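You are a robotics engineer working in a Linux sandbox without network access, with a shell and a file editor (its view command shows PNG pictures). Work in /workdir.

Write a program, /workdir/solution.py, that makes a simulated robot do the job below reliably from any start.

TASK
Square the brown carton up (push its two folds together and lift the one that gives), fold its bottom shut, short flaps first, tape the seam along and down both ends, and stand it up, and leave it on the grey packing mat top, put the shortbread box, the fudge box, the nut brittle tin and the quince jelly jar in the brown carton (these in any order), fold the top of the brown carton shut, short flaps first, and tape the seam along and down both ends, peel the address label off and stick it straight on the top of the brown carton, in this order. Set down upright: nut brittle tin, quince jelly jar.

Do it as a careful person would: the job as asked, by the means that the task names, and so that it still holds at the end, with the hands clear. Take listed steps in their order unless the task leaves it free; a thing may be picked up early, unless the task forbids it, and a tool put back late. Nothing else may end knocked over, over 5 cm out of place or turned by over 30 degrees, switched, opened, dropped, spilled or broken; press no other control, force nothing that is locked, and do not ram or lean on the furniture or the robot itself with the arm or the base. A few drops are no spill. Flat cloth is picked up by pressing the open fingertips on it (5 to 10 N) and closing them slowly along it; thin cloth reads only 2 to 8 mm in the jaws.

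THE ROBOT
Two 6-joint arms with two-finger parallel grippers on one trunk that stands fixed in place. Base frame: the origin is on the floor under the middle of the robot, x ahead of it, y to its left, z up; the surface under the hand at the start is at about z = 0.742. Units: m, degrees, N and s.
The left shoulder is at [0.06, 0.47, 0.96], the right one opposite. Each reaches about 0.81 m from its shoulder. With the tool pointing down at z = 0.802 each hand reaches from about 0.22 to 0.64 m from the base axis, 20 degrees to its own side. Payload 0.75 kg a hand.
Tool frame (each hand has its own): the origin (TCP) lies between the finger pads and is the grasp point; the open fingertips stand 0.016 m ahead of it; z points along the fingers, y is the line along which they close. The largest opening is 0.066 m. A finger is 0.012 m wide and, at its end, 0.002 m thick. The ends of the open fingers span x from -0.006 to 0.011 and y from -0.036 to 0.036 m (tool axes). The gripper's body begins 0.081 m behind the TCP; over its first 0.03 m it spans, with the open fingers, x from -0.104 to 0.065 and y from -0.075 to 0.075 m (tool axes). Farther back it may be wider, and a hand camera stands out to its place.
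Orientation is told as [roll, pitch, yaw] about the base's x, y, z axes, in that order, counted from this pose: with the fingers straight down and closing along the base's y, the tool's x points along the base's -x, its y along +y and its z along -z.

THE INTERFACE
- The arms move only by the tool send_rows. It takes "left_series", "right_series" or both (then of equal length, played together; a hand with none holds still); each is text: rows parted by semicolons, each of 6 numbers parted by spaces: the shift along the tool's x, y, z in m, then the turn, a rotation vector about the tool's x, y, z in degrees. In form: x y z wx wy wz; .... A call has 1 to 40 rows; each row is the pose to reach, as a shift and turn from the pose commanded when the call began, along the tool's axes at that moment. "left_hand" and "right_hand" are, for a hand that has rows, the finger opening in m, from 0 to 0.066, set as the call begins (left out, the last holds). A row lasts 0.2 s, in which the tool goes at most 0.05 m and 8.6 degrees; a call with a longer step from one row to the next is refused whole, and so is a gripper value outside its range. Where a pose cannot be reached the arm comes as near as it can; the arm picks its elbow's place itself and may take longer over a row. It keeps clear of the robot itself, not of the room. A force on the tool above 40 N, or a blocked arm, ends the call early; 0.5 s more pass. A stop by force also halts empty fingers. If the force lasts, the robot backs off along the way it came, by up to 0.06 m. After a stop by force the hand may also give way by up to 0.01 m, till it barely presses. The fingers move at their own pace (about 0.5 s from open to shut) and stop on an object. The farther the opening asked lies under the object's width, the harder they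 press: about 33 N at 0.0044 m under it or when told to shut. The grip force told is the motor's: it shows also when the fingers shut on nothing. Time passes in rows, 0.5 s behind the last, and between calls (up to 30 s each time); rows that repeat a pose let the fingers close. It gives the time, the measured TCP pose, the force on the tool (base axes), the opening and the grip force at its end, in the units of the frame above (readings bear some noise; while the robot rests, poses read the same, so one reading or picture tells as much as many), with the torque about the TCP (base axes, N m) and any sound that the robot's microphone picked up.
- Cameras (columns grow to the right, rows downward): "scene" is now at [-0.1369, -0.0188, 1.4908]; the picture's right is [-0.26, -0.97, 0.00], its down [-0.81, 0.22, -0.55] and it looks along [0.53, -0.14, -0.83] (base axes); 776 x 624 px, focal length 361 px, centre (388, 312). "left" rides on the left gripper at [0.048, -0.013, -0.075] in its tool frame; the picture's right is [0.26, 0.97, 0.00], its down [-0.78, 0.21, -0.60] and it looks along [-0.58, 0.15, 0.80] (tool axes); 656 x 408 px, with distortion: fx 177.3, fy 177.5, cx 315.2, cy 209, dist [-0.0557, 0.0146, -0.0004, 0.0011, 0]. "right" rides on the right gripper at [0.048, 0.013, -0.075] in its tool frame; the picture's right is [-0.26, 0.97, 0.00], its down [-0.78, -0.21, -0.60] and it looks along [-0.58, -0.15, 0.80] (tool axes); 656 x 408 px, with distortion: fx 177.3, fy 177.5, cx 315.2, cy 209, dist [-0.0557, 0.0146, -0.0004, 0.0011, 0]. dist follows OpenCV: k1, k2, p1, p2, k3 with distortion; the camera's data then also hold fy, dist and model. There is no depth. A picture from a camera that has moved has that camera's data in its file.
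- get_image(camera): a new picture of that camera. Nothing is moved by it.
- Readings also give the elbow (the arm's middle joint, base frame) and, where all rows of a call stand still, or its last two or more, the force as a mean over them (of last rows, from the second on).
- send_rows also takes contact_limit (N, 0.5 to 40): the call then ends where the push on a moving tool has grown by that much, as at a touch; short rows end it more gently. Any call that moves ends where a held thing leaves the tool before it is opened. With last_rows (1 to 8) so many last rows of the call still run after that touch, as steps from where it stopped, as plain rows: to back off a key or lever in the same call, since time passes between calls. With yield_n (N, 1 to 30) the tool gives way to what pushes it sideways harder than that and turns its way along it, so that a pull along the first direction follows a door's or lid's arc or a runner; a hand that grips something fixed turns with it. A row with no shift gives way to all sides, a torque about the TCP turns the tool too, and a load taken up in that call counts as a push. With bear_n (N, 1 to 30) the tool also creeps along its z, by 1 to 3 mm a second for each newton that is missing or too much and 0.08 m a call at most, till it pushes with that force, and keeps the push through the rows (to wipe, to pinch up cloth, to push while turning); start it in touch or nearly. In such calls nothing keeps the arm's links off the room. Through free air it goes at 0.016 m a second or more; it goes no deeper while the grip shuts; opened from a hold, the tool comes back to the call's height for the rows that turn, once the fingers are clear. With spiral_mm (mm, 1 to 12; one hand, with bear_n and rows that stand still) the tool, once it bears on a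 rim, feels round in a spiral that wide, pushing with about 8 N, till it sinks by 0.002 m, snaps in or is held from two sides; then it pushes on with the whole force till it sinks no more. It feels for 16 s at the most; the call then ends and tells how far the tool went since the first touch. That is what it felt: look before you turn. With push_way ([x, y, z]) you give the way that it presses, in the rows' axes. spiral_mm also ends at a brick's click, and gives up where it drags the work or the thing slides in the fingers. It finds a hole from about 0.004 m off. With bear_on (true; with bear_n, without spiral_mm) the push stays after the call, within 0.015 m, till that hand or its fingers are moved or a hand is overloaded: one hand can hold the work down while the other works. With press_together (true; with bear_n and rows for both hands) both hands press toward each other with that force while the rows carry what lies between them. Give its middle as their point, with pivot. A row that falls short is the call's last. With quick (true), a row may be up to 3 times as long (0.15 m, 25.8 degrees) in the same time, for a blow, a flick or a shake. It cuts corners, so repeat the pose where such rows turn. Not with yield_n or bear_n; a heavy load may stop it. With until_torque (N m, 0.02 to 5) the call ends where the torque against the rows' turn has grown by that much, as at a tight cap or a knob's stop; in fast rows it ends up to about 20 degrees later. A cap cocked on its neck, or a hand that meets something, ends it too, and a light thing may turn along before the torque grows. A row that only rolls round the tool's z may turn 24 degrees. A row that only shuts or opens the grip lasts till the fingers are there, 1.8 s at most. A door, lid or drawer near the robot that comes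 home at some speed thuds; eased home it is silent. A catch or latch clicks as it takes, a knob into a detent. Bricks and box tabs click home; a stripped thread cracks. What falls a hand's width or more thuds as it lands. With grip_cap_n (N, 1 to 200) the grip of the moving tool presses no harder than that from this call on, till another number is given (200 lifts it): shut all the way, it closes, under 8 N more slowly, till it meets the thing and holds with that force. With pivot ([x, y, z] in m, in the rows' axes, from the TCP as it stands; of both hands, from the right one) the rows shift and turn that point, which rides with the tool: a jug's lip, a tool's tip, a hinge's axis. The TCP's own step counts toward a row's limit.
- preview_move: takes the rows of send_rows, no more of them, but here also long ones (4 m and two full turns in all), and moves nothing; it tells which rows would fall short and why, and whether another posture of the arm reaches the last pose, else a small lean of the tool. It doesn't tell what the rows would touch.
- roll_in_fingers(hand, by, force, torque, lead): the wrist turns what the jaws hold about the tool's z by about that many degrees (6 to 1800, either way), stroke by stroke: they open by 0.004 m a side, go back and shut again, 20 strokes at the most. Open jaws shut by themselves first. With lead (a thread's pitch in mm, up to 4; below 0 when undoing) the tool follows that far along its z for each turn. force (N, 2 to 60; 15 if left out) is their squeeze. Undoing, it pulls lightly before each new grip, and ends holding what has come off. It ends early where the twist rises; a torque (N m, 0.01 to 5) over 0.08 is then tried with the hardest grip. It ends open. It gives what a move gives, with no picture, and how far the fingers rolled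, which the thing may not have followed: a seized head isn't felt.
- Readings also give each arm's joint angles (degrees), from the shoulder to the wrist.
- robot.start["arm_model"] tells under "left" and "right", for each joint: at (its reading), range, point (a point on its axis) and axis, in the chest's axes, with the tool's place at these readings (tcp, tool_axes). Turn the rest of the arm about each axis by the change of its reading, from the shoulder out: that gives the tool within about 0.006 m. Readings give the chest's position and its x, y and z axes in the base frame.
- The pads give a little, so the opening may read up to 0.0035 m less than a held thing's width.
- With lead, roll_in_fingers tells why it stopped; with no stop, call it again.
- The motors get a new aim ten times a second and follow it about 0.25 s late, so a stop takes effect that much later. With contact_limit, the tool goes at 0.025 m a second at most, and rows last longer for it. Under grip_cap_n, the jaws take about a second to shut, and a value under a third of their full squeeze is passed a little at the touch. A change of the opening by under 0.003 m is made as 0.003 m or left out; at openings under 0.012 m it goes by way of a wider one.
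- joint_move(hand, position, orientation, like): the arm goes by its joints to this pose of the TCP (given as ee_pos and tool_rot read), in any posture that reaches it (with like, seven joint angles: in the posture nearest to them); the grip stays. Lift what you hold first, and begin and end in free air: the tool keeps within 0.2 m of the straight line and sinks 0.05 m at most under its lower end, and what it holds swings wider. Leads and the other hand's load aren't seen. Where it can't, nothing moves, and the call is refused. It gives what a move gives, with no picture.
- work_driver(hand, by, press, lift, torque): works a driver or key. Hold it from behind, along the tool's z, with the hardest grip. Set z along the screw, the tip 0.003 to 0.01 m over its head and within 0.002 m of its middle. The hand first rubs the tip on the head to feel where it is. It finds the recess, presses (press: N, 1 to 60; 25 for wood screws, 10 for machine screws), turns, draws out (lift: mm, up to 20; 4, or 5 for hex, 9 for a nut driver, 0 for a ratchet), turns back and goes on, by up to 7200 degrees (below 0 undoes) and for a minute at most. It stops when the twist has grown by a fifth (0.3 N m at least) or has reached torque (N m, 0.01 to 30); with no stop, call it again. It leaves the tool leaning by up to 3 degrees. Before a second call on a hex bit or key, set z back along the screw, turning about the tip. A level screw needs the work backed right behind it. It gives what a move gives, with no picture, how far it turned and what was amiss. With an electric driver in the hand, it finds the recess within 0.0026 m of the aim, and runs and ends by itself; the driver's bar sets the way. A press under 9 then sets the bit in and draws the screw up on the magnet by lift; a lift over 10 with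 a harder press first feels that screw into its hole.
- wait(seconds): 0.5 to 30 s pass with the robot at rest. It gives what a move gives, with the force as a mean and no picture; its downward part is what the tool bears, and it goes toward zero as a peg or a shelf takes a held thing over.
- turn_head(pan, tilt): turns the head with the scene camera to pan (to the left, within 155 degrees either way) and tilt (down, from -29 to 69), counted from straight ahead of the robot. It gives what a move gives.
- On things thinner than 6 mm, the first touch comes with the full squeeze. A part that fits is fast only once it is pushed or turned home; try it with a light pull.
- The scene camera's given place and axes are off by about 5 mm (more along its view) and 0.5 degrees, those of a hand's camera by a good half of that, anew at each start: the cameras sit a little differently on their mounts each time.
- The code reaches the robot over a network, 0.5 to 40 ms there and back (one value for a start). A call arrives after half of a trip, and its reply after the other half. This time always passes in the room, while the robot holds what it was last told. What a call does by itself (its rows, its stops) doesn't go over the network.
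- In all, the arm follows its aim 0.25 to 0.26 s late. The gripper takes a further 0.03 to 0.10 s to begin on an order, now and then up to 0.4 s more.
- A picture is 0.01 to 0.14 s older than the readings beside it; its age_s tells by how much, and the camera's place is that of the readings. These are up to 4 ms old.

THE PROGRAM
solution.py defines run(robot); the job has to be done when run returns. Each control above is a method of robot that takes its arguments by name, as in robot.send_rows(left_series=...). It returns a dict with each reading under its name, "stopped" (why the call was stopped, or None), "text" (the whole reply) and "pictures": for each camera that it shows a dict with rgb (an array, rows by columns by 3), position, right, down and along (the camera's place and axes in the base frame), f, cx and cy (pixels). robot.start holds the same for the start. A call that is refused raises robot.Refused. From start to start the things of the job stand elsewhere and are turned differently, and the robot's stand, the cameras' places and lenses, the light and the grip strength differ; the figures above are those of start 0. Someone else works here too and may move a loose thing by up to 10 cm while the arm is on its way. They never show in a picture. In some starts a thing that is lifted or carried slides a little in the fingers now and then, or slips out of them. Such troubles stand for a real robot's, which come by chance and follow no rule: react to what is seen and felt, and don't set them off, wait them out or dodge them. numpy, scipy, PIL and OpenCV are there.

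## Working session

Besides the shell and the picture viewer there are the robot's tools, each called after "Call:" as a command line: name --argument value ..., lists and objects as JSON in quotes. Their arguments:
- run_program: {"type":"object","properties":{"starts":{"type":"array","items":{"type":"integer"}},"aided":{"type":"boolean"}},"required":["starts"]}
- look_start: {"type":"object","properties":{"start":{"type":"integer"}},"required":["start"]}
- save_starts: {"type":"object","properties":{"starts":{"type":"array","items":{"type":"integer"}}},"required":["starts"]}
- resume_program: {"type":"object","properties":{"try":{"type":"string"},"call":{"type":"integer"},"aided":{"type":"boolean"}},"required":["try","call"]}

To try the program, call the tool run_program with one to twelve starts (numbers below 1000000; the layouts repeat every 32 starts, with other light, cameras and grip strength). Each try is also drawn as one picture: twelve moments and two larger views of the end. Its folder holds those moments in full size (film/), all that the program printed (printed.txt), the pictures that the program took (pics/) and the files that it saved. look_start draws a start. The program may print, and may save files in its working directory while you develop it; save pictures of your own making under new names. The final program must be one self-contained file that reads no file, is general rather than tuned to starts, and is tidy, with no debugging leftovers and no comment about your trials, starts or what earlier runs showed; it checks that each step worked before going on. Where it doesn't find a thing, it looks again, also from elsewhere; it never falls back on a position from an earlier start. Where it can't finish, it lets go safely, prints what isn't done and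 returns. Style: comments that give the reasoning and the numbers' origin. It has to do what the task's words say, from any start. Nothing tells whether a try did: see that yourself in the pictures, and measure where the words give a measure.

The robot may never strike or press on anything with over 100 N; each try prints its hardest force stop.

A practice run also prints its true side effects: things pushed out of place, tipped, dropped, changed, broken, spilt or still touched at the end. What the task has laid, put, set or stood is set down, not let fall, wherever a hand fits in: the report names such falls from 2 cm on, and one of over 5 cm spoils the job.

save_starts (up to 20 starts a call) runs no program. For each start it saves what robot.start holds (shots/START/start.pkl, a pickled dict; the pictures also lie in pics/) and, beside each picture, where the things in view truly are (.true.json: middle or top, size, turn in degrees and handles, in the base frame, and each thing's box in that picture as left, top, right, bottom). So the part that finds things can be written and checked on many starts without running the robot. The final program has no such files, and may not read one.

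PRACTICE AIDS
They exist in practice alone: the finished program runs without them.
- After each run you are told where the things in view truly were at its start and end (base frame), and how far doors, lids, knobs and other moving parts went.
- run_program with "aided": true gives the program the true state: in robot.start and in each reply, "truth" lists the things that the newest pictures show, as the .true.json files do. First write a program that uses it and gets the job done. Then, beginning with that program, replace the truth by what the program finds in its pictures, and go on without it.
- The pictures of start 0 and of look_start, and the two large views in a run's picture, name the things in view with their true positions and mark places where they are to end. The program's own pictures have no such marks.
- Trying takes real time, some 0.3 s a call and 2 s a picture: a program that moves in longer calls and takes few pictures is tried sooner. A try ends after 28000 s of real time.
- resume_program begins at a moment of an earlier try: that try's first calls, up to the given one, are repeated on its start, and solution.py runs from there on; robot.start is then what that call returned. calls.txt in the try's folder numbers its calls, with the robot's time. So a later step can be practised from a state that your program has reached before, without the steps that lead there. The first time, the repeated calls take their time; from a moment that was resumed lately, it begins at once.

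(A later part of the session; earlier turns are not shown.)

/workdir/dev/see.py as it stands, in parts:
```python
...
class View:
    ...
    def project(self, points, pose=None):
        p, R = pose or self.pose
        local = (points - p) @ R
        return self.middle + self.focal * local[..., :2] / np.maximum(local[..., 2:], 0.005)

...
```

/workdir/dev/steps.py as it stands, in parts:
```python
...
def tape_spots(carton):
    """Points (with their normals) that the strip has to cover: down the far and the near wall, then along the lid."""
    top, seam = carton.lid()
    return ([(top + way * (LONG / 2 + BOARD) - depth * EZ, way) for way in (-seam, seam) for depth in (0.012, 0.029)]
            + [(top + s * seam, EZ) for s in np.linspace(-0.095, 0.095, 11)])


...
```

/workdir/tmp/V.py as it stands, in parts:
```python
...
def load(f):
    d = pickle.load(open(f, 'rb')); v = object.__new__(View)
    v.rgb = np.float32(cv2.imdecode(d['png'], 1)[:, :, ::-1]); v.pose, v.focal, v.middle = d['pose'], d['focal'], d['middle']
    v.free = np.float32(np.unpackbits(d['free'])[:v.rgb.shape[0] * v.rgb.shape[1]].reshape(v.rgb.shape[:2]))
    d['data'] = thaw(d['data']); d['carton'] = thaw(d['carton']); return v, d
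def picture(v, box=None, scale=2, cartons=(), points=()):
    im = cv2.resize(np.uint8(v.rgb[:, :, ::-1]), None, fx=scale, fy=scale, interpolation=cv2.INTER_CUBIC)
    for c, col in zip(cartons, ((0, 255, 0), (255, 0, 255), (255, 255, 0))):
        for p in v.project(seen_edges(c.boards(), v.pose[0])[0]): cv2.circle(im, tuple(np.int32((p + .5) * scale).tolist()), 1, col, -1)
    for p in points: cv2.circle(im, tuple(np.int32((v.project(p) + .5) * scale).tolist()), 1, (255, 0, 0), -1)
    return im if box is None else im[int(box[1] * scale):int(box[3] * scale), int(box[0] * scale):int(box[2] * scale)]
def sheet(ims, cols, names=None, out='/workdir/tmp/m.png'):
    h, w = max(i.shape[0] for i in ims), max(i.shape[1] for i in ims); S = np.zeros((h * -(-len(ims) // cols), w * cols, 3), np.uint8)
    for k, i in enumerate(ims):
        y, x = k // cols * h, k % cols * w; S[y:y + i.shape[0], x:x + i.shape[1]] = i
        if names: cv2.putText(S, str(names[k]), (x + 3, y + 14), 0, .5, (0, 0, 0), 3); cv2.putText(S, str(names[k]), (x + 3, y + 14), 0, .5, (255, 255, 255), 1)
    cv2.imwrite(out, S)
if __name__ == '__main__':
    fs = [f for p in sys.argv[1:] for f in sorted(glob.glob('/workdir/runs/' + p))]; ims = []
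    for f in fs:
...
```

```bash
cd /workdir; for s in 3 14 19; do ./lg $s '=== MARK 11' 45 230; done
```

```text
== runs/079_start3
=== MARK 11 stick the label on call 1172 t 1653 real 4338
l peeling room 14 [45, 20, 12, 1] [57 38 103 87 -73 46] 
PLACE room 10 nr 0 c[450 -83 794] yaw135 zt0 sk92 f[90 90 90 90 90 90 90 90]
l peeling room 14 [45, 20, 12, 1] [57 38 103 87 -73 46] 
#1175 recheck label feeder [600 200 0] score .29 err[-4 -2 0]
#1181 astride [580 200 815] y-90 t0 | l e[1 1 -0] F[-4 3 2] w30
#1184 peeled [593 199 906] y-90 t55 | l e[-1 -1 -0] F[0 -1 -4] w0
refused left [42. 32. 76. 132. -64. -17.] [17. -31. 116. 3. 85. 3.] it found no way there; nothing moved
jump left 2 .030 .103
refused left [42. 32. 76. 132. -64. -17.] [30. -10. 93. 67. 10. -7.] it found no way there; nothing moved
jump left 2 .030 .103
refused left [42. 32. 76. 132. -64. -17.] [30. -25. 88. 67. 10. -7.] it found no way there; nothing moved
jump left 2 .030 .103
refused left [42. 32. 76. 132. -64. -17.] [30. -40. 83. 67. 10. -7.] it found no way there; nothing moved
STUCK 1184 stick the label on the left arm finds no way to [.28 .4 1.08]
heard snap
refused left [47. 18. 75. 136. -78. -26.] [17. -31. 116. 3. 85. 3.] it found no way there; nothing moved
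jump left 2 .030 .234
refused left [47. 18. 75. 136. -78. -26.] [32. -17. 92. 70. 4. -12.] it found no way there; nothing moved
jump left 2 .030 .234
refused left [47. 18. 75. 136. -78. -26.] [32. -32. 87. 70. 4. -12.] it found no way there; nothing moved
jump left 2 .030 .234
refused left [47. 18. 75. 136. -78. -26.] [32. -47. 82. 70. 4. -12.] it found no way there; nothing moved
STUCK 1187 stick the label on the left arm finds no way to [.28 .4 1.08]
refused left [52. 11. 60. 136. -96. -37.] [17. -31. 116. 3. 85. 3.] it found no way there; nothing moved
jump left 2 .030 .239
refused left [52. 11. 60. 136. -96. -37.] [35. -20. 84. 70. -5. -17.] it found no way there; nothing moved
jump left 2 .030 .239
refused left [52. 11. 60. 136. -96. -37.] [35. -35. 79. 70. -5. -17.] it found no way there; nothing moved
jump left 2 .030 .239
refused left [52. 11. 60. 136. -96. -37.] [35. -50. 74. 70. -5. -17.] it found no way there; nothing moved
STUCK 1190 stick the label on the left arm finds no way to [.28 .4 1.08]
refused left [57. 14. 41. 132. -100. -45.] [17. -31. 116. 3. 85. 3.] it found no way there; nothing moved
jump left 2 .030 .239
refused left [57. 14. 41. 132. -100. -45.] [37. -19. 75. 68. -8. -21.] it found no way there; nothing moved
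jump left 2 .030 .239
refused left [57. 14. 41. 132. -100. -45.] [37. -34. 70. 68. -8. -21.] it found no way there; nothing moved
jump left 2 .030 .239
refused left [57. 14. 41. 132. -100. -45.] [37. -49. 65. 68. -8. -21.] it found no way there; nothing moved
STUCK 1192 stick the label on the left arm finds no way to [.28 .4 1.08]
GAVE UP
== runs/079_start14
=== MARK 11 stick the label on call 709 t 1055 real 2653
l peeling room 13 [45, 20, 12, 1] [60 31 119 87 -75 55] 
PLACE room 6 nr 0 c[410 -130 794] yaw155 zt0 sk92 f[90 90 90 90 90 90 90 90]
l steer_the_carton room 15 [50, -10] [41 27 85 -125 -47 96] 
r steer_the_carton room 6 [40, -10] [6 21 91 43 69 -98] 
#712 SEE c[459 -142 794] yaw143 zt0 sk92 f[90 90 90 90 90 90 90 90] shown .27 err[-0 -1 0 0 1] f[-0 0 -0 0]
#714 steered c[414 -127 794] yaw156 zt0 sk91 f[90 90 90 90 90 90 90 90] | l e[5 4 -1] F[4 -2 -4] w50 r e[1 -1 1] F[-4 -5 -1] w50
#719 SEE c[412 -127 794] yaw156 zt0 sk90 f[90 90 90 90 90 90 90 90] shown .27 err[0 -1 0 -0 -0] f[-0 0 -0 0]
--- sub 11 call 720 t 1076 real 2698
l peeling room 13 [45, 20, 12, 1] [60 31 119 87 -75 55] 
#723 recheck label feeder [557 250 -0] score .35 err[1 -1 -0]
#729 astride [530 250 815] y-90 t0 | l e[-0 0 -1] F[2 -1 -2] w30
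#732 peeled [546 251 908] y-90 t55 | l e[-1 1 2] F[0 -1 -4] w0
refused left [42. 20. 97. 124. -59. -15.] [18. -31. 116. -1. 85. -1.] it found no way there; nothing moved
jump left 2 .030 .110
refused left [42. 20. 97. 124. -59. -15.] [30. -16. 103. 62. 13. -8.] it found no way there; nothing moved
jump left 2 .030 .110
refused left [42. 20. 97. 124. -59. -15.] [30. -31. 98. 62. 13. -8.] it found no way there; nothing moved
jump left 2 .030 .110
refused left [42. 20. 97. 124. -59. -15.] [30. -46. 93. 62. 13. -8.] it found no way there; nothing moved
STUCK 732 stick the label on the left arm finds no way to [.28 .4 1.08]
heard snap
refused left [48. 4. 94. 131. -74. -27.] [18. -31. 116. -1. 85. -1.] it found no way there; nothing moved
jump left 2 .030 .239
refused left [48. 4. 94. 131. -74. -27.] [33. -24. 101. 65. 5. -14.] it found no way there; nothing moved
jump left 2 .030 .239
refused left [48. 4. 94. 131. -74. -27.] [33. -39. 96. 65. 5. -14.] it found no way there; nothing moved
jump left 2 .030 .239
refused left [48. 4. 94. 131. -74. -27.] [33. -54. 91. 65. 5. -14.] it found no way there; nothing moved
STUCK 735 stick the label on the left arm finds no way to [.28 .4 1.08]
refused left [55. -3. 79. 132. -93. -38.] [18. -31. 116. -1. 85. -1.] it found no way there; nothing moved
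jump left 2 .030 .239
refused left [55. -3. 79. 132. -93. -38.] [36. -27. 94. 65. -4. -19.] it found no way there; nothing moved
jump left 2 .030 .239
refused left [55. -3. 79. 132. -93. -38.] [36. -42. 89. 65. -4. -19.] it found no way there; nothing moved
jump left 2 .030 .239
refused left [55. -3. 79. 132. -93. -38.] [36. -57. 84. 65. -4. -19.] it found no way there; nothing moved
STUCK 738 stick the label on the left arm finds no way to [.28 .4 1.08]
refused left [62. -. 57. 127. -100. -48.] [18. -31. 116. -1. 85. -1.] it found no way there; nothing moved
jump left 2 .030 .239
refused left [62. -. 57. 127. -100. -48.] [40. -26. 83. 63. -7. -24.] it found no way there; nothing moved
jump left 2 .030 .239
refused left [62. -. 57. 127. -100. -48.] [40. -41. 78. 63. -7. -24.] it found no way there; nothing moved
jump left 2 .030 .239
refused left [62. -. 57. 127. -100. -48.] [40. -56. 73. 63. -7. -24.] it found no way there; nothing moved
== runs/079_start19
=== MARK 11 stick the label on call 1046 t 1517 real 3937
l peeling room 10 [30, -20, 12, 1] [16 36 108 140 49 -63] 
PLACE room 6 nr 0 c[465 -130 794] yaw155 zt0 sk94 f[90 90 90 90 90 90 90 90]
l steer_the_carton room 12 [60, 0] [31 21 103 -102 -48 70] 
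r steer_the_carton room 16 [50, 0] [10 20 97 56 66 -106] 
#1049 SEE c[447 -80 794] yaw136 zt0 sk94 f[90 90 90 90 90 90 90 90] shown .22 err[-1 -0 0 0 1] f[-0 0 -0 0]
#1051 steered c[461 -132 794] yaw155 zt0 sk93 f[90 90 90 90 90 90 90 90] | l e[3 -1 2] F[-6 10 5] w51 r e[1 -1 2] F[-5 -5 1] w50
#1056 SEE c[465 -130 794] yaw156 zt0 sk94 f[90 90 90 90 90 90 90 90] shown .26 err[1 -2 1 -0 2] f[-0 0 -0 0]
--- sub 11 call 1057 t 1538 real 3980
l peeling room 10 [30, -20, 12, 1] [16 36 108 140 49 -63] 
#1060 recheck label feeder [689 137 334] score .31 err[1 -2 -0]
#1064 astride [660 147 815] y-116 t0 | l e[0 -1 -0] F[2 0 -0] w30
#1067 peeled [679 135 911] y-116 t43 | l e[-2 -2 -1] F[1 -0 -4] w0
#1069 white -.41694173
r dab_the_label room 27 [0, 25, 0] [32 30 69 15 61 -38] 
l lay_the_label room 9 [28] [59 35 86 47 -18 56] 
r dab_the_label room 27 [0, 25, 0] [32 30 69 15 61 -38] 
refused left [19. -31. 115. -2. 87. 1.] [60. 35. 86. 47. -17. 51.] it found no way there; nothing moved
jump left 2 .030 .064
refused left [39. -8. 97. 23. 35. 26.] [60. 35. 86. 47. -17. 51.] it found no way there; nothing moved
jump left 2 .030 .064
refused left [39. -23. 92. 23. 35. 26.] [60. 35. 86. 47. -17. 51.] it found no way there; nothing moved
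jump left 2 .030 .064
refused left [39. -38. 87. 23. 35. 26.] [60. 35. 86. 47. -17. 51.] it found no way there; nothing moved
STUCK 1072 stick the label on the left arm finds no way to [.439 -.077 .953]
heard snap
#1077 SEE c[462 -128 794] yaw156 zt0 sk92 f[90 90 90 90 90 90 90 90] shown .27 err[-2 -0 1 -0 -1] f[-0 0 -0 0]
#1078 thing label feeder [689 141 335] score .45 err[392 -229 79]
#1078 thing tape gun [535 -441 22] score 1.08 err[-3 0 0]
#1081 thing label feeder [688 142 333] score .39 err[391 -228 77]
#1084 thing label feeder [691 139 334] score .42 err[395 -232 78]
r dab_the_label room 27 [0, 25, 0] [33 30 69 15 61 -38] 
l lay_the_label room 10 [28] [59 35 87 -133 18 -124] 
r dab_the_label room 27 [0, 25, 0] [33 30 69 15 61 -38] 
refused left [19. -31. 115. -2. 87. 1.] [60. 35. 87. -133. 18. -128.] it found no way there; nothing moved
jump left 2 .030 .066
refused left [39. -8. 98. -68. 52. -64.] [60. 35. 87. -133. 18. -128.] it found no way there; nothing moved
jump left 2 .030 .066
refused left [39. -23. 93. -68. 52. -64.] [60. 35. 87. -133. 18. -128.] it found no way there; nothing moved
jump left 2 .030 .066
refused left [39. -38. 88. -68. 52. -64.] [60. 35. 87. -133. 18. -128.] it found no way there; nothing moved
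STUCK 1087 stick the label on the left arm finds no way to [.436 -.075 .953]
#1092 SEE c[462 -128 794] yaw156 zt0 sk92 f[90 90 90 90 90 90 90 90] shown .27 err[-2 -0 1 -0 -1] f[-0 0 -0 0]
#1093 thing label feeder [691 141 333] score .39 err[395 -229 78]
#1093 thing tape gun [534 -441 22] score 1.09 err[-4 0 0]
```

```bash
cd /workdir; for s in 2 3 14 16 19 26; do echo "== $s"; grep -hE 'TAPE|tape_the_seam|STUCK|=== MARK (6|11)' runs/079_start$s/log.txt | cut -c1-130 | grep -v 'stick the label on the' ; done; grep -c refused runs/077*/log.txt | tr '\n' ' '; grep -l peeled runs/07[0-8]*/log.txt
```

```text
== 2
r tape_the_seam room 22 [12] [9 24 89 -45 -53 59] 
#314 TAPE scene ..#############
#318 TAPE hand ###############
=== MARK 6 stand it on its bottom call 319 t 460 real 1170
STUCK 399 pack the goods the fudge box is not where it was
STUCK 435 pack the goods no hand can bring the fudge box to the carton
STUCK 450 pack the goods no hand can bring the fudge box to the carton
STUCK 464 pack the goods no hand can bring the fudge box to the carton
== 3
r tape_the_seam room 22 [12] [9 27 84 -49 -54 63] 
#318 TAPE scene ..#############
#322 TAPE hand ..#############
#326 TAPE hand ..#############
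STUCK 326 shut and tape the bottom the strip of tape has a gap
r tape_the_seam room 22 [12] [9 27 84 -49 -54 63] 
#427 TAPE scene ..#############
#431 TAPE hand ..#############
#435 TAPE hand ..#############
STUCK 435 shut and tape the bottom the strip of tape has a gap
r tape_the_seam room 22 [12] [9 28 82 -50 -54 65] 
#535 TAPE scene ..#############
#539 TAPE hand ..#############
#543 TAPE hand ..#############
=== MARK 6 stand it on its bottom call 544 t 750 real 2004
r tape_the_seam room -1 [16] [5 34 87 -49 -64 58] <- obst0 pt[ 0.02  0.08 -0.11] at 34/40
#926 TAPE scene ..#############
#930 TAPE hand ..#############
#934 TAPE hand ..#############
STUCK 934 shut and tape the top the strip of tape has a gap
r tape_the_seam room 4 [16] [12 27 99 -32 -59 42] 
#1046 TAPE scene ..#############
#1050 TAPE hand ..#############
#1054 TAPE hand ..#############
STUCK 1054 shut and tape the top the strip of tape has a gap
r tape_the_seam room 4 [16] [12 27 99 -33 -59 43] 
#1163 TAPE scene ..#############
#1167 TAPE hand ..#############
#1171 TAPE hand ..#############
=== MARK 11 stick the label on call 1172 t 1653 real 4338
== 14
r tape_the_seam room 22 [12] [9 24 88 -47 -54 60] 
#314 TAPE scene ..#############
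#318 TAPE hand ###############
=== MARK 6 stand it on its bottom call 319 t 463 real 1160
STUCK 438 pack the goods the shortbread box is not where it was
r tape_the_seam room 11 [20] [5 33 88 -48 -64 57] 
#704 TAPE scene ..#############
#708 TAPE hand ###############
=== MARK 11 stick the label on call 709 t 1055 real 2653
== 16
r tape_the_seam room 22 [12] [6 29 81 -55 -58 69] 
TAPE the tape gun has caught on the carton
STUCK 282 shut and tape the bottom the tape gun has caught on the carton
r tape_the_seam room 22 [12] [6 30 79 -56 -58 70] 
TAPE the tape gun has caught on the carton
STUCK 371 shut and tape the bottom the tape gun has caught on the carton
r tape_the_seam room 22 [12] [6 28 82 -54 -57 68] 
#494 TAPE scene ..#############
#498 TAPE hand ###############
=== MARK 6 stand it on its bottom call 499 t 732 real 1975
STUCK 748 shut and tape the top the right hand has no way to fold a long flap
STUCK 751 shut and tape the top the right hand has no way to fold a long flap
STUCK 754 shut and tape the top the right hand has no way to fold a long flap
STUCK 757 shut and tape the top the right hand has no way to fold a long flap
== 19
r tape_the_seam room 22 [12] [9 24 88 -46 -53 60] 
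#321 TAPE scene ..#############
#325 TAPE hand ..#############
#329 TAPE hand ..#############
STUCK 329 shut and tape the bottom the strip of tape has a gap
r tape_the_seam room 22 [12] [9 25 88 -46 -53 60] 
#431 TAPE scene ..#############
#435 TAPE hand ###############
=== MARK 6 stand it on its bottom call 436 t 621 real 1588
r tape_the_seam room -0 [16] [5 34 87 -48 -63 57] <- obst0 pt[ 0.02  0.08 -0.11] at 33/40
#805 TAPE scene ..#############
#809 TAPE hand ..#############
#813 TAPE hand ..#############
STUCK 813 shut and tape the top the strip of tape has a gap
r tape_the_seam room 2 [16] [12 28 98 -33 -59 43] <- obst0 pt[ 0.02  0.08 -0.11] at 33/40
#925 TAPE scene ..#############
#929 TAPE hand ..#############
#933 TAPE hand ..#############
STUCK 933 shut and tape the top the strip of tape has a gap
r tape_the_seam room 2 [16] [12 28 98 -33 -59 43] <- obst0 pt[ 0.02  0.08 -0.11] at 33/40
#1037 TAPE scene ..#############
#1041 TAPE hand ..#############
#1045 TAPE hand ..#############
=== MARK 11 stick the label on call 1046 t 1517 real 3937
== 26
STUCK 57 make room the nut brittle tin is not where it was
STUCK 67 make room the nut brittle tin is not where it was
r tape_the_seam room 22 [12] [9 26 86 -49 -54 62] 
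TAPE the tape gun has caught on the carton
STUCK 340 shut and tape the bottom the tape gun has caught on the carton
STUCK 358 shut and tape the bottom the carton is not to be made out
STUCK 364 shut and tape the bottom the carton is not to be made out
STUCK 370 shut and tape the bottom the carton is not to be made out
runs/077_start0/log.txt:0 runs/077_start1/log.txt:0 runs/077_start10/log.txt:0 runs/077_start14/log.txt:0 runs/077_start18/log.txt:0 runs/077_start23/log.txt:0 runs/077_start24/log.txt:0 runs/077_start29/log.txt:0 runs/077_start5/log.txt:1 runs/077_start8/log.txt:0 runs/077_start1/log.txt
runs/077_start10/log.txt
runs/077_start29/log.txt
runs/077_start5/log.txt
```

```bash
cd /workdir; sed -n '/^def without_tape/,/^def /p' dev/*.py | head -50; cat tmp/c2.py | cut -c1-240; ls runs/079_start3/views | grep tape | tr '\n' ' '
```

```text
def without_tape(view, carton, spots):
    """Those spots (point, normal) along the seam at which the view shows no tape.

    On a wall tape is warmer than the card beside it by 0.5, card by less than 0.1. On the lid glare
    can take the difference down to 0.035, but there a bare seam shows as a dark line.
    """
    logs, across = np.log(blur(view.rgb, 0.7) + 8), np.cross(carton.lid()[1], EZ)

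    def taped(point, normal):
        def colours(offsets):
            pixels = view.project(point + offsets[:, None, None] * across + np.outer((-0.003, 0, 0.003), np.cross(across, normal)))
            return sample(logs, pixels).mean(axis=1)[sample(view.free, pixels).min(axis=1) > 0.99]

        seam, beside = colours(np.linspace(-0.012, 0.012, 17)), colours(vec(-0.042, -0.038, -0.034, 0.034, 0.038, 0.042))
        if len(seam) < 4 + 8 * normal[2] or len(beside) < 2 or unit(view.pose[0] - point) @ normal < 0.25:
            return False
        r, g, b = np.median(seam, axis=0) - beside.mean(axis=0)
        line = np.median(seam[:, 1]) - seam[:, 1].min()
        return np.linalg.norm((r - g, b - g, g)) > 0.012 + line if normal[2] else r - b > 0.2

    return [spot for spot in spots if not taped(*spot)]


# ---------------------------------------------------------------- the job
# Each stage starts from what was last seen, so it can simply be run again after a mishap.
# The places and turns that are tried first are those where both wrists have the most room.

def survey(b):
exec(open('/workdir/tmp/V.py').read().split("if __name__")[0])
ims = []; names = []
for f in sorted(glob.glob('runs/077_*/views/*far_*')) + sorted(glob.glob('runs/077_*/views/*taped_scene*')):
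    v, d = load(f); c = d['carton']; top, seam = c.lid(); left = np.cross(seam, EZ); way = -seam if 'far' in f else seam
    g = top + 0.114 * way + np.linspace(-0.07, 0.07, 70)[None, :, None] * left + np.linspace(0.02, -0.07, 45)[:, None, None] * EZ
    px = v.project(g); im = sample(v.rgb, px); im[..., 2] = np.where(sample(v.free, px) < 0.99, 255, im[..., 2])
    im = cv2.resize(np.uint8(im[:, :, ::-1]), None, fx=2.4, fy=2.4, interpolation=cv2.INTER_CUBIC)
    for z in (0.011, 0.028): cv2.circle(im, (84, int((0.02 + z) * 1200)), 2, (0, 0, 0), -1)
    ims.append(im); names.append(f.split('start')[1].replace('/views/', ':')[:11])
sheet(ims, 6, names)
0318_tape_scene.pkl 0322_tape_hand.pkl 0326_tape_hand.pkl 0427_tape_scene.pkl 0431_tape_hand.pkl 0435_tape_hand.pkl 0535_tape_scene.pkl 0539_tape_hand.pkl 0543_tape_hand.pkl 0926_tape_scene.pkl 0930_tape_hand.pkl 0934_tape_hand.pkl 1046_tape_scene.pkl 1050_tape_hand.pkl 1054_tape_hand.pkl 1163_tape_scene.pkl 1167_tape_hand.pkl 1171_tape_hand.pkl 
```

```bash
cd /workdir; cat > tmp/c7.py <<'E'
exec(open('/workdir/tmp/V.py').read().split("if __name__")[0])
ims=[];names=[]
for p in sys.argv[1:]:
  for f in sorted(glob.glob('/workdir/runs/'+p)):
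    v,d=load(f); c=d['data'][0]
    pts=[s[0] for s in tape_spots(c)[:2]]
    u=v.project(np.array(pts)).mean(0)
    im=picture(v,None,3,points=pts)
    x,y=int(u[0]*3),int(u[1]*3); im=cv2.copyMakeBorder(im,200,200,200,200,0)
    ims.append(im[y+200-140:y+200+140,x+200-170:x+200+170]); names.append(f.split('runs/')[1].replace('views/','').replace('_tape_hand.pkl',''))
sheet(ims,4,names)
E
python3 tmp/c7.py '079_start2/views/*tape_hand*' '079_start14/views/*tape_hand*' '079_start16/views/*tape_hand*' '079_start3/views/0322*' '079_start3/views/0539*' '079_start3/views/0930*' '079_start3/views/1167*' '079_start19/views/0325*' '079_start19/views/0435*' '079_start19/views/0809*' '079_start19/views/1041*'
```

```text
(no output)
```

View /workdir/tmp/m.png

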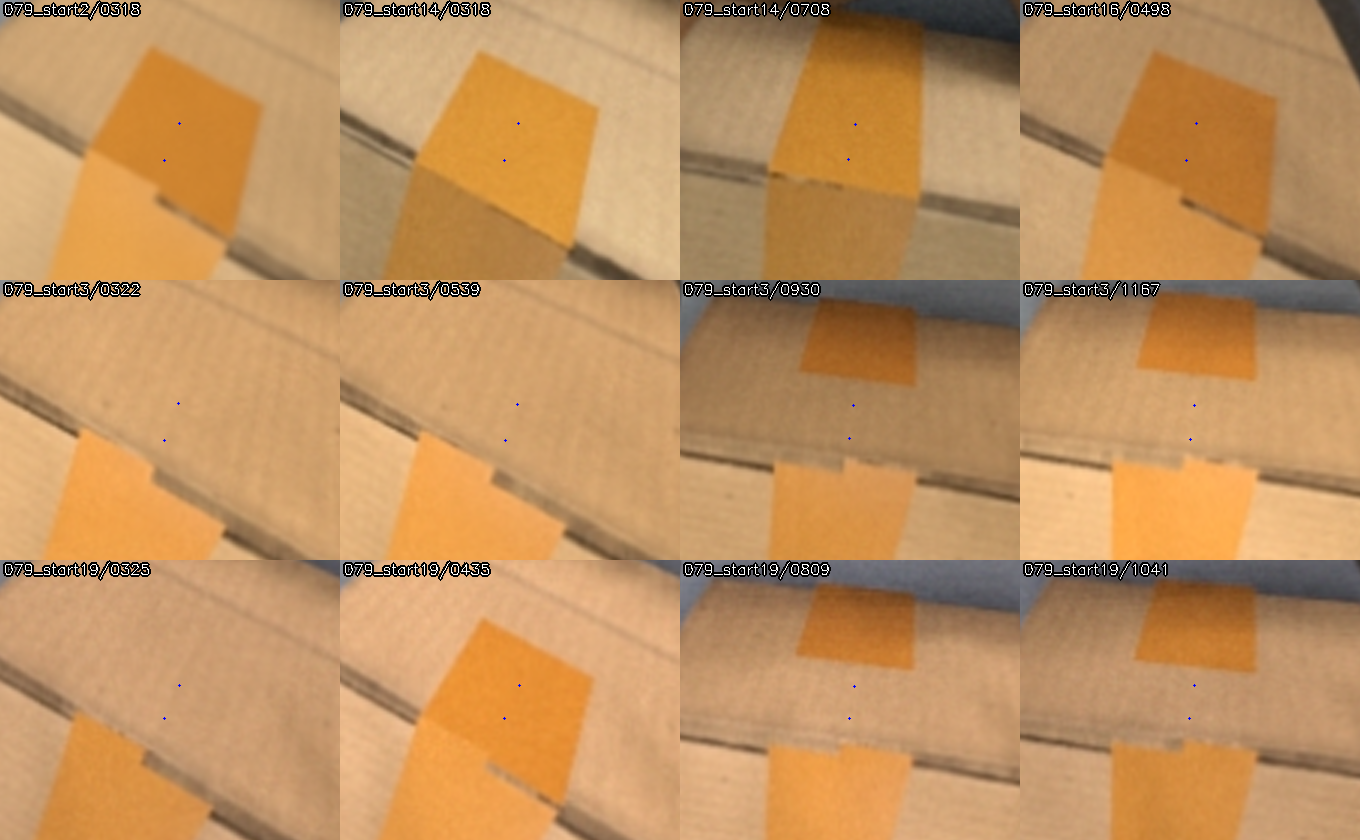

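```bash
cd /workdir; for s in 3 19 14 2 16; do echo "== $s"; grep -E '^#[0-9]+ st \[-1[2-7]' runs/079_start$s/log.txt | head -$([ $s = 19 ] && echo 27 || echo 9) | cut -c1-150; done
```

```text
== 3
#246 st [-166 50 105 0 0] [-167 -4 52 105 1] [-165 -5 51 106 1] m0.37 F[9 2 -5] 
#249 st [-138 -50 118 0 0] [-140 0 -52 117 1] [-137 0 -53 118 1] m0.35 F[-7 -2 -2] 
#251 st [-126 -50 118 4 1] [-130 2 -55 116 1] [-128 2 -56 116 1] m0.33 F[11 -0 -8] 
#253 st [-126 -50 118 8 2] [-129 8 -61 109 0] [-129 8 -63 109 0] m0.35 F[12 -1 -8] 
#255 st [-126 -35 118 8 2] [-128 5 -46 108 1] [-128 6 -49 109 2] m0.33 F[11 0 -8] 
#257 st [-126 -20 118 8 2] [-128 0 -32 108 2] [-127 1 -35 108 2] m0.34 F[5 -1 -9] 
#259 st [-126 -5 118 8 2] [-127 1 -15 108 2] [-127 1 -18 108 2] m0.33 F[5 -1 -10] 
#261 st [-130 4 116 0 0] [-133 4 -0 115 -1] [-131 5 -1 116 -1] m0.38 F[-8 -2 -4] 
#263 st [-120 19 105 0 0] [-124 -9 15 104 2] [-123 -9 13 105 1] m0.36 F[9 1 -6] 
== 19
#248 st [-166 50 105 0 0] [-164 -3 49 105 1] [-165 -2 47 106 2] m0.39 F[9 1 -7] 
#252 st [-138 -50 118 0 0] [-141 -1 -51 117 1] [-140 -1 -54 118 1] m0.34 F[-6 -0 -1] 
#254 st [-126 -50 118 4 1] [-128 -1 -54 116 1] [-127 1 -55 117 2] m0.36 F[10 0 -10] 
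#256 st [-126 -50 118 8 2] [-127 6 -58 111 0] [-127 8 -60 112 1] m0.33 F[10 -1 -9] 
#258 st [-126 -35 118 8 2] [-126 1 -43 111 2] [-127 3 -46 111 2] m0.34 F[10 -0 -9] 
#260 st [-126 -20 118 8 2] [-126 -0 -31 110 2] [-124 0 -32 111 2] m0.34 F[4 -2 -9] 
#262 st [-126 -5 118 8 2] [-126 2 -12 111 2] [-127 4 -15 111 2] m0.34 F[4 -2 -9] 
#264 st [-130 4 116 0 0] [-147 7 -8 111 -0] [-146 10 -10 112 -0] m0.36 F[-6 -2 -3] 
#266 st [-120 19 105 0 0] [-125 4 10 104 -1] [-126 7 8 104 -1] m0.36 F[8 3 -7] 
#359 st [-166 50 105 0 0] [-164 -2 51 106 1] [-164 -3 49 106 1] m0.38 F[1 1 -8] 
#362 st [-138 -50 118 0 0] [-139 -1 -50 117 1] [-137 -2 -51 118 1] m0.33 F[-5 -2 -1] 
#364 st [-126 -50 118 4 1] [-126 -1 -52 116 1] [-124 0 -53 117 1] m0.36 F[10 -1 -9] 
#366 st [-126 -50 118 8 2] [-125 7 -57 111 0] [-125 8 -59 111 -0] m0.34 F[11 -1 -8] 
#368 st [-126 -35 118 8 2] [-124 3 -42 110 2] [-123 5 -44 110 2] m0.33 F[9 -1 -8] rip
#370 st [-126 -20 118 8 2] [-124 2 -27 110 2] [-122 5 -28 110 2] m0.34 F[4 -1 -10] 
#372 st [-126 -5 118 8 2] [-124 1 -11 110 2] [-124 2 -14 110 2] m0.35 F[5 -1 -10] 
#374 st [-130 4 116 0 0] [-143 3 -7 111 -0] [-143 6 -9 111 -0] m0.36 F[-5 -1 -3] 
#376 st [-120 19 105 0 0] [-125 5 13 104 -2] [-125 7 11 104 -1] m0.36 F[9 2 -8] 
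#734 st [-166 50 105 0 0] [-166 -1 49 105 1] [-165 -1 47 105 0] m0.37 F[1 -1 -2] 
#736 st [-138 -50 118 0 0] [-140 -3 -52 117 1] [-137 -4 -52 118 1] m0.34 F[-7 -1 -1] 
#738 st [-126 -50 118 4 1] [-130 -2 -54 115 1] [-128 -1 -55 116 1] m0.35 F[10 -2 -9] 
#740 st [-126 -50 118 8 2] [-129 6 -60 109 0] [-128 6 -62 109 -0] m0.35 F[10 -2 -9] rip
#742 st [-126 -35 118 8 2] [-129 7 -48 108 1] [-127 7 -50 109 1] m0.35 F[11 -1 -10] 
#744 st [-126 -20 118 8 2] [-129 8 -35 107 1] [-130 9 -38 106 1] m0.34 F[9 0 -10] 
#746 st [-126 -5 118 8 2] [-128 -4 -17 107 2] [-127 -3 -19 107 2] m0.32 F[5 -1 -9] 
#748 st [-130 4 116 0 0] [-148 -2 -9 110 1] [-147 0 -11 111 1] m0.35 F[-7 -1 -2] 
#750 st [-120 19 105 0 0] [-125 3 12 103 -1] [-125 4 9 104 -2] m0.36 F[7 0 -8] 
== 14
#242 st [-166 50 105 0 0] [-165 -1 51 106 1] [-164 0 49 106 2] m0.28 F[1 -0 -8] 
#245 st [-138 -50 118 0 0] [-137 -2 -49 118 1] [-138 1 -51 118 1] m0.27 F[-5 -1 -1] 
#247 st [-126 -50 118 4 1] [-127 0 -51 117 1] [-126 2 -53 117 1] m0.28 F[11 -1 -9] 
#249 st [-126 -50 118 8 2] [-125 3 -53 112 1] [-125 4 -54 112 1] m0.32 F[11 -2 -7] 
#251 st [-126 -35 118 8 2] [-124 1 -42 111 2] [-127 3 -46 110 3] m0.30 F[11 -2 -9] rip
#253 st [-126 -20 118 8 2] [-123 -0 -28 111 3] [-125 -0 -32 111 3] m0.30 F[5 -3 -9] rip
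#255 st [-126 -5 118 8 2] [-123 3 -11 111 2] [-124 4 -14 111 3] m0.31 F[6 -2 -10] rip
#257 st [-130 4 116 0 0] [-136 12 1 114 -1] [-137 12 -3 113 -1] m0.31 F[-6 -1 -3] 
#259 st [-120 19 105 0 0] [-120 -5 15 105 1] [-121 -3 12 105 1] m0.33 F[8 2 -8] 
== 2
#241 st [-166 50 105 0 0] [-165 -3 51 106 1] [-165 -3 51 106 1] m0.32 F[1 -1 -9] 
#245 st [-138 -50 118 0 0] [-139 -1 -51 118 1] [-139 -2 -52 118 1] m0.31 F[-7 -3 -2] 
#247 st [-126 -50 118 4 1] [-129 -1 -54 116 1] [-128 -3 -53 117 1] m0.32 F[11 -1 -8] 
#249 st [-126 -50 118 8 2] [-124 7 -54 112 0] [-125 7 -54 112 0] m0.27 F[12 -3 -8] 
#251 st [-126 -35 118 8 2] [-124 2 -42 111 2] [-125 3 -42 111 2] m0.28 F[11 -1 -9] rip
#253 st [-126 -20 118 8 2] [-124 -0 -28 111 2] [-124 1 -28 111 2] m0.28 F[3 -3 -10] rip
#255 st [-126 -5 118 8 2] [-124 2 -12 111 2] [-123 1 -12 111 2] m0.28 F[4 -2 -10] 
#257 st [-130 4 116 0 0] [-135 12 -0 115 -1] [-135 14 -0 115 -1] m0.31 F[-8 -2 -3] rip
#259 st [-120 19 105 0 0] [-123 -10 13 104 1] [-122 -11 13 105 1] m0.34 F[7 1 -8] 
== 16
#268 st [-166 50 105 0 0] [-166 88 64 105 -23] [-175 118 82 105 -33] m0.19 F[11 2 -6] 
#272 st [-138 -50 118 0 0] [-144 -12 -53 116 3] [-157 123 -21 117 -30] m0.09 F[-6 0 -1] 
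#274 st [-126 -50 118 4 1] [-103 2 -45 120 -1] [-120 127 -19 120 -30] m0.14 F[9 2 -10] 
#276 st [-126 -50 118 8 2] [-90 127 -10 122 -29] [-92 132 -8 123 -30] m0.32 F[9 1 -9] 
#278 st [-126 -35 118 8 2] [-74 75 10 125 -19] [-73 79 9 125 -20] m0.26 F[-7 1 -4] 
#280 st [-126 -20 118 8 2] [-62 24 19 124 -7] [-63 26 14 124 -7] m0.26 F[-12 -1 -6] 
#331 st [-166 50 105 0 0] [-120 -4 66 119 -1] [-184 156 109 105 -43] m0.12 F[2 -0 -7] 
#335 st [-138 -50 118 0 0] [-95 15 -29 131 -4] [-170 157 4 117 -39] m0.14 F[-3 -0 -2] 
#337 st [-126 -50 118 4 1] [-96 -17 -49 121 5] [-132 163 5 121 -38] m0.14 F[10 2 -9] 
```

```bash
cd /workdir; cat dev/thing.py
```

```text
# ---------------------------------------------------------------- goods, label feeder and tape gun

SIZES = {"nut brittle tin": (0.051, 0.051, 0.062), "quince jelly jar": (0.048, 0.048, 0.058),
         "fudge box": (0.075, 0.05, 0.036), "shortbread box": (0.11, 0.046, 0.04),
         "label feeder": (0.118, 0.12, 0.075), "tape gun": (0.108, 0.108, 0.058)}
GOODS = list(SIZES)[:4]
LIDS = {"nut brittle tin": 0.051, "quince jelly jar": 0.044}

# Colours as ranges of the tints (see there), wide enough for glare and shade.
WHITE, BLUE = ((-0.1, 0.12), (-0.12, 0.1), (0.35, 9)), ((-9, 0.15), (0.1, 9), (-9, 0.2))
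YELLOW, ORANGE = ((-0.1, 0.3), (-9, -0.14), (0.28, 9), (-9, -0.03)), ((0.15, 9), (-9, -0.15), (-9, 0.3))
PINK, ROSE = ((0, 0.45), (-0.1, 0.1), (0.25, 9)), ((0.25, 0.6), (-0.2, 0.1), (-9, 0.35))
MINT, GREEN = ((-9, -0.03), (-0.25, 0.05), (0.1, 9)), ((-9, -0.08), (-0.45, 0), (-9, 0.3))
DARK, RED = ((-0.08, 0.1), (-0.1, 0.08), (-9, 0.15)), ((0.45, 9), (-0.22, 0.1), (-9, 0.4))
COLOURS = dict(zip(SIZES, ((WHITE, BLUE), (YELLOW, ORANGE), (PINK, ROSE), (MINT, GREEN), (WHITE, DARK), (RED, RED))))


class Thing:
    """A box or can that stands at (x, y) on `floor`, its length along `yaw`."""

    def __init__(self, name, x=0.0, y=0.0, yaw=0.0, floor=TABLE, lean=0.0):
        self.name, self.foot, self.yaw, self.size = name, vec(x, y, floor), yaw, vec(*SIZES[name])
        self.lean = lean  # about its length, while it is being set down
        self.round = self.size[0] == self.size[1]
        self.top = self.foot + self.size[2] * EZ

    def at(self, x, y, yaw):
        return type(self)(self.name, x, y, yaw, self.foot[2])

    def points(self, xs, ys, z):
        return self.foot + np.array(list(product(xs, ys, [z]))) @ rz(self.yaw).T

    def yaws(self):
        return [0] if self.round else range(0, 180, 15)

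    def __call__(self, points):
        """The thing as an obstacle."""
        x, y, z = np.abs((points - self.foot) @ rz(self.yaw)).T
        half, above = self.size / 2, points[:, 2] - self.top[2]
        return outside(np.hypot(x, y) - half[0], above) if self.round else outside(x - half[0], y - half[1], above)

    def rim(self):
        """Points round its foot."""
        ring = np.array([flat(a) for a in range(0, 360, 15)])
        ring = ring if self.round else (ring * 1.5).clip(-1, 1)
        return self.foot + (ring * self.size / 2) @ rz(self.yaw).T

    def patches(self, eye):
        """Points of its two colours: on its top, and on the sides that face the eye."""
        rim = self.rim()
        top = self.top + np.vstack([(rim[::2] - self.foot) * 0.8, (rim[::4] - self.foot) * 0.4])
        ahead = rim[self(rim + 0.01 * unit((eye - self.foot) * (1, 1, 0)) + 0.01 * EZ) > 0.006]
        return top, np.vstack([ahead[i::2] + share * self.size[2] * EZ for i, share in enumerate((0.25, 0.6))])

    def edges(self, eye):
        if self.round:
            return circle((self.top, np.eye(3)), LIDS[self.name] / 2)
        return seen_edges(((self.foot + self.top)[None] / 2, rz(self.yaw)[None], self.size[None] / 2), eye, True)

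    def azimuths(self, hand):
        """The ways in which the fingers may lean with the jaws across its width, the handiest first."""
        reach = heading(self.foot - SHOULDER[hand])
        return [reach + a for a in (0, 30, -30, 60, -60, 90, -90)] if self.round else [reach + wrap(self.yaw - reach, 180)]

    def grasp(self, azimuth, tilt, roll):
        """High up, so that the gripper's rail stays above the carton's walls."""
        lean = turn(self.lean * flat(self.yaw))
        height = self.size[2] - (0.008 if self.round else 0.004)
        return self.foot + lean[:, 2] * height + abs(sin(self.lean)) * self.size[1] / 2 * EZ, lean @ aim(azimuth, tilt, roll)


LABEL, OVERHANG = vec(0.114, 0.076), 0.024


class Feeder(Thing):
    """The label lies on its top and overhangs the end from which `yaw` points."""

    def yaws(self):
        return range(0, 360, 12)

    def label(self):
        return self.top - (self.size[0] / 2 + OVERHANG - LABEL[0] / 2) * flat(self.yaw)

    def patches(self, eye):
        return (self.points((-0.078, -0.05, -0.02, 0.005, 0.026), (-0.033, 0.033), self.size[2]),
                np.vstack([self.points((-0.035, 0, 0.04), (-0.052, 0.052), self.size[2]), self.points([0.046], (-0.025, 0, 0.025), self.size[2])]))

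    def edges(self, eye):
        body = self.points([0.0045], [0], 0.0365)[0]  # a thin bar stands ahead of it
        return seen_edges((np.array([body, self.label()]), np.array([rz(self.yaw)] * 2),
                           np.array([(0.107, 0.118, 0.073), (*LABEL, 0.001)]) / 2), eye)


# The gun's frame: origin in the roll's middle, x toward the roller, z along the roll's axle.
ROLL_RADIUS, HUB_RADIUS, ROLL_SIDE, AXLE = 0.054, 0.0375, 0.0255, 0.029
HANDLE, HANDLE_HALF = vec(-0.1217, -0.027, 0), vec(0.064, 0.0105, 0.015)
ROLLER, ROLLER_RADIUS = vec(0.103, -0.058, 0), 0.0125
GUN_GRIP = vec(-0.093, -0.027, -0.003)


class Gun(Thing):
    """The tape gun lying on its side, with (x, y) under its roll's middle."""

    def yaws(self):
        return range(0, 360, 8)

    def frame(self):
        return self.foot + AXLE * EZ, rz(self.yaw)

    def __call__(self, points):
        x, y, z = ((points - self.frame()[0]) @ self.frame()[1]).T
        return np.min([super().__call__(points), outside(np.abs(x + 0.037) - 0.155, np.abs(y + 0.027) - 0.012, z - 0.02),
                       outside(np.abs(x - 0.083) - 0.035, np.abs(y + 0.045) - 0.028, z - AXLE)], axis=0)

    def patches(self, eye):
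        return (self.points((-0.018, 0, 0.018), (-0.018, 0, 0.018), AXLE + ROLL_SIDE),
                self.points(np.linspace(-0.18, -0.075, 9), [HANDLE[1]], AXLE + 0.012))

    def edges(self, eye):
        p, R = self.frame()
        parts = [circle((p + ROLL_SIDE * EZ, R), radius) for radius in (HUB_RADIUS, ROLL_RADIUS)]
        parts.append(seen_edges(((p + R @ HANDLE)[None], R[None], HANDLE_HALF[None]), eye))
        return [np.vstack(part) for part in zip(*parts)]


def blank(name):
    return {"label feeder": Feeder, "tape gun": Gun}.get(name, Thing)(name)


def refine_thing(edges, thing, reach):
    """The thing's place within `reach` (m), by its edges alone; and the share of them that shows."""
    def score(at, coarse=False):
        return edges.along(*thing.at(*at).edges(edges.view.pose[0]), coarse)

    turns = 0 if len(thing.yaws()) == 1 else 3
    grid = np.linspace(-reach, reach, 2 * math.ceil(reach / 0.003) + 1)
    shifts = np.array(list(product(grid, grid, [0])))
    starts = []
    for turned in sorted({-2 * turns, -turns, 0, turns, 2 * turns}):
        points, pieces = thing.at(*thing.foot[:2], thing.yaw + turned).edges(edges.view.pose[0])
        scores = edges.along(points + shifts[:, None], pieces, True)
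        starts.append((scores.max(), *(thing.foot + shifts[scores.argmax()])[:2], thing.yaw + turned))
    value, at = climb(score, max(starts)[1:], (0.0015, 0.0015, turns / 2), 0.2)
    return thing.at(*at), value / edges.length(*thing.at(*at).edges(edges.view.pose[0]))


def likeness(view, tint, colour):
    """How well each pixel has this colour, from -0.5 to 1. Glare may bleach a light one."""
    margin = np.min([np.minimum(t - low, high - t) for t, (low, high) in zip(tint, colour)], axis=0)
    bleached = (colour[2][0] > 0) & (view.rgb.min(axis=2) > 235)
    return np.float32(np.where(bleached, 1, (1 + margin / 0.06).clip(-0.5, 1)) * view.free)


def find_thing(view, mat, thing, taken=(), before=None):
    """Search the table for the thing's two colours, and confirm by its edges. Gives it and a score up to about 1."""
    tint, edges, eye = tints(view, mat), Edges(view), view.pose[0]
    images = [likeness(view, tint, colour) for colour in COLOURS[thing.name]]

    def colour_score(thing, shifts=np.zeros((1, 3))):
        first, second = (sample(image, view.project(points + shifts[:, None])).mean(axis=1) for image, points in zip(images, thing.patches(eye)))
        return (first + second + np.minimum(first, second)) / 3

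    def confirmed(guess, reach, bonus=0.0):
        option, shown = refine_thing(edges, guess, reach)
        return option, colour_score(option)[0] / 2 + shown + bonus

    shifts = np.array(list(product(np.arange(-0.21, 0.3, 0.007), np.arange(-0.5, 0.55, 0.007), [0])))
    for solid in taken:
        shifts = shifts[solid(shifts + (*mat[:2], thing.top[2] - 0.02)) > 0.01]
    scores = np.array([colour_score(thing.at(*mat[:2], yaw), shifts) for yaw in thing.yaws()])
    # What is half hidden fits in several ways, so the place where it was `before` counts for more.
    found = [confirmed(before, 0.018, 0.2)] if before else []
    for _ in range(3):
        turned, place = np.unravel_index(scores.argmax(), scores.shape)
        scores[:, np.linalg.norm(shifts - shifts[place], axis=1) < 0.04] = -1
        found.append(confirmed(thing.at(*(mat + shifts[place])[:2], thing.yaws()[turned]), 0.009))
    return max(found, key=lambda option: option[1])


def gun_close_up():
    """The edges that the holding hand's camera sees: two rings round the hub, the roll's rim and the handle's tail."""
    ring = np.array([flat(angle) for angle in np.linspace(150, 250, 16)])
    tail = np.array([(-0.09, -0.0165, 0.014), (-0.194, -0.0165, 0.014), (-0.194, -0.0342, 0.014), (-0.09, -0.0342, 0.014)])
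    parts = [(radius * ring + 0.0253 * EZ, np.cross(EZ, ring)) for radius in (0.0354, 0.0375, 0.0529, 0.0529)]
    parts += [(np.linspace(a, b, 10)[1:-1], np.tile(unit(b - a), (8, 1))) for a, b in zip(tail, tail[1:])]
    points, along = (np.vstack(part) for part in zip(*parts))
    return points, 0.0003 * along


def find_hold(view, prior, count=500):
    """How the gun sits in the hand, and how clearly its edges show there; the view's pose is in tool axes.

    The narrow fingers let it slip, pivot about the jaws' line and rock between them. A millimetre moves
    the roll by several pixels, so a crowd of guesses is bred, on a small picture first.
    """
    points, pieces = gun_close_up()
    random = np.random.default_rng(0)
    spread = vec(0.005, 0.0008, 0.004, 5, 6, 0.6)
    start = np.r_[prior[0], Rotation.from_matrix(prior[1] @ aim(0, 0, 180).T).as_euler("ZYX", degrees=True)] * (1, 0, 1, 0, 1, 0) + (0, -0.026, 0, 0, 0, 0)

    def holds(crowd):
        return crowd[..., :3], Rotation.from_euler("ZYX", crowd[..., 3:], degrees=True).as_matrix() @ aim(0, 0, 180)

    def look_at(crowd):
        p, R = holds(crowd)
        at = (points - p[:, None]) @ R
        return edges.showing(at, pieces @ R, coarse)[0].mean(axis=1), sample(edges.view.free, edges.view.project(at)).mean(axis=1)

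    def score(crowd):
        # An edge in view that does not show counts against a guess.
        shown, in_view = look_at(crowd)
        return shown / (0.1 if coarse else 0.3) - 0.35 * in_view - 0.004 * (((crowd - start) / spread) ** 2).sum(axis=1)

    crowd = start + spread * random.normal(size=(count, 6))
    for shrink, coarse in ((6, True), (3, True), (1, True), (1, False)):
        edges = Edges(view.shrunk(shrink))
        scores = score(crowd)
        for _ in range(10):
            a, b, c = crowd[random.integers(count, size=(3, count))]
            young = a + random.uniform(0, 0.8, (count, 1)) * (b - c) + 0.01 * spread * random.normal(size=(count, 6))
            crowd, scores = np.vstack([crowd, young]), np.r_[scores, score(young)]
            fittest = np.argsort(-scores)[:count]
            crowd, scores = crowd[fittest], scores[fittest]
    shown, in_view = look_at(crowd[:1])
    return holds(crowd[0]), shown[0] / max(0.5, in_view[0])
```

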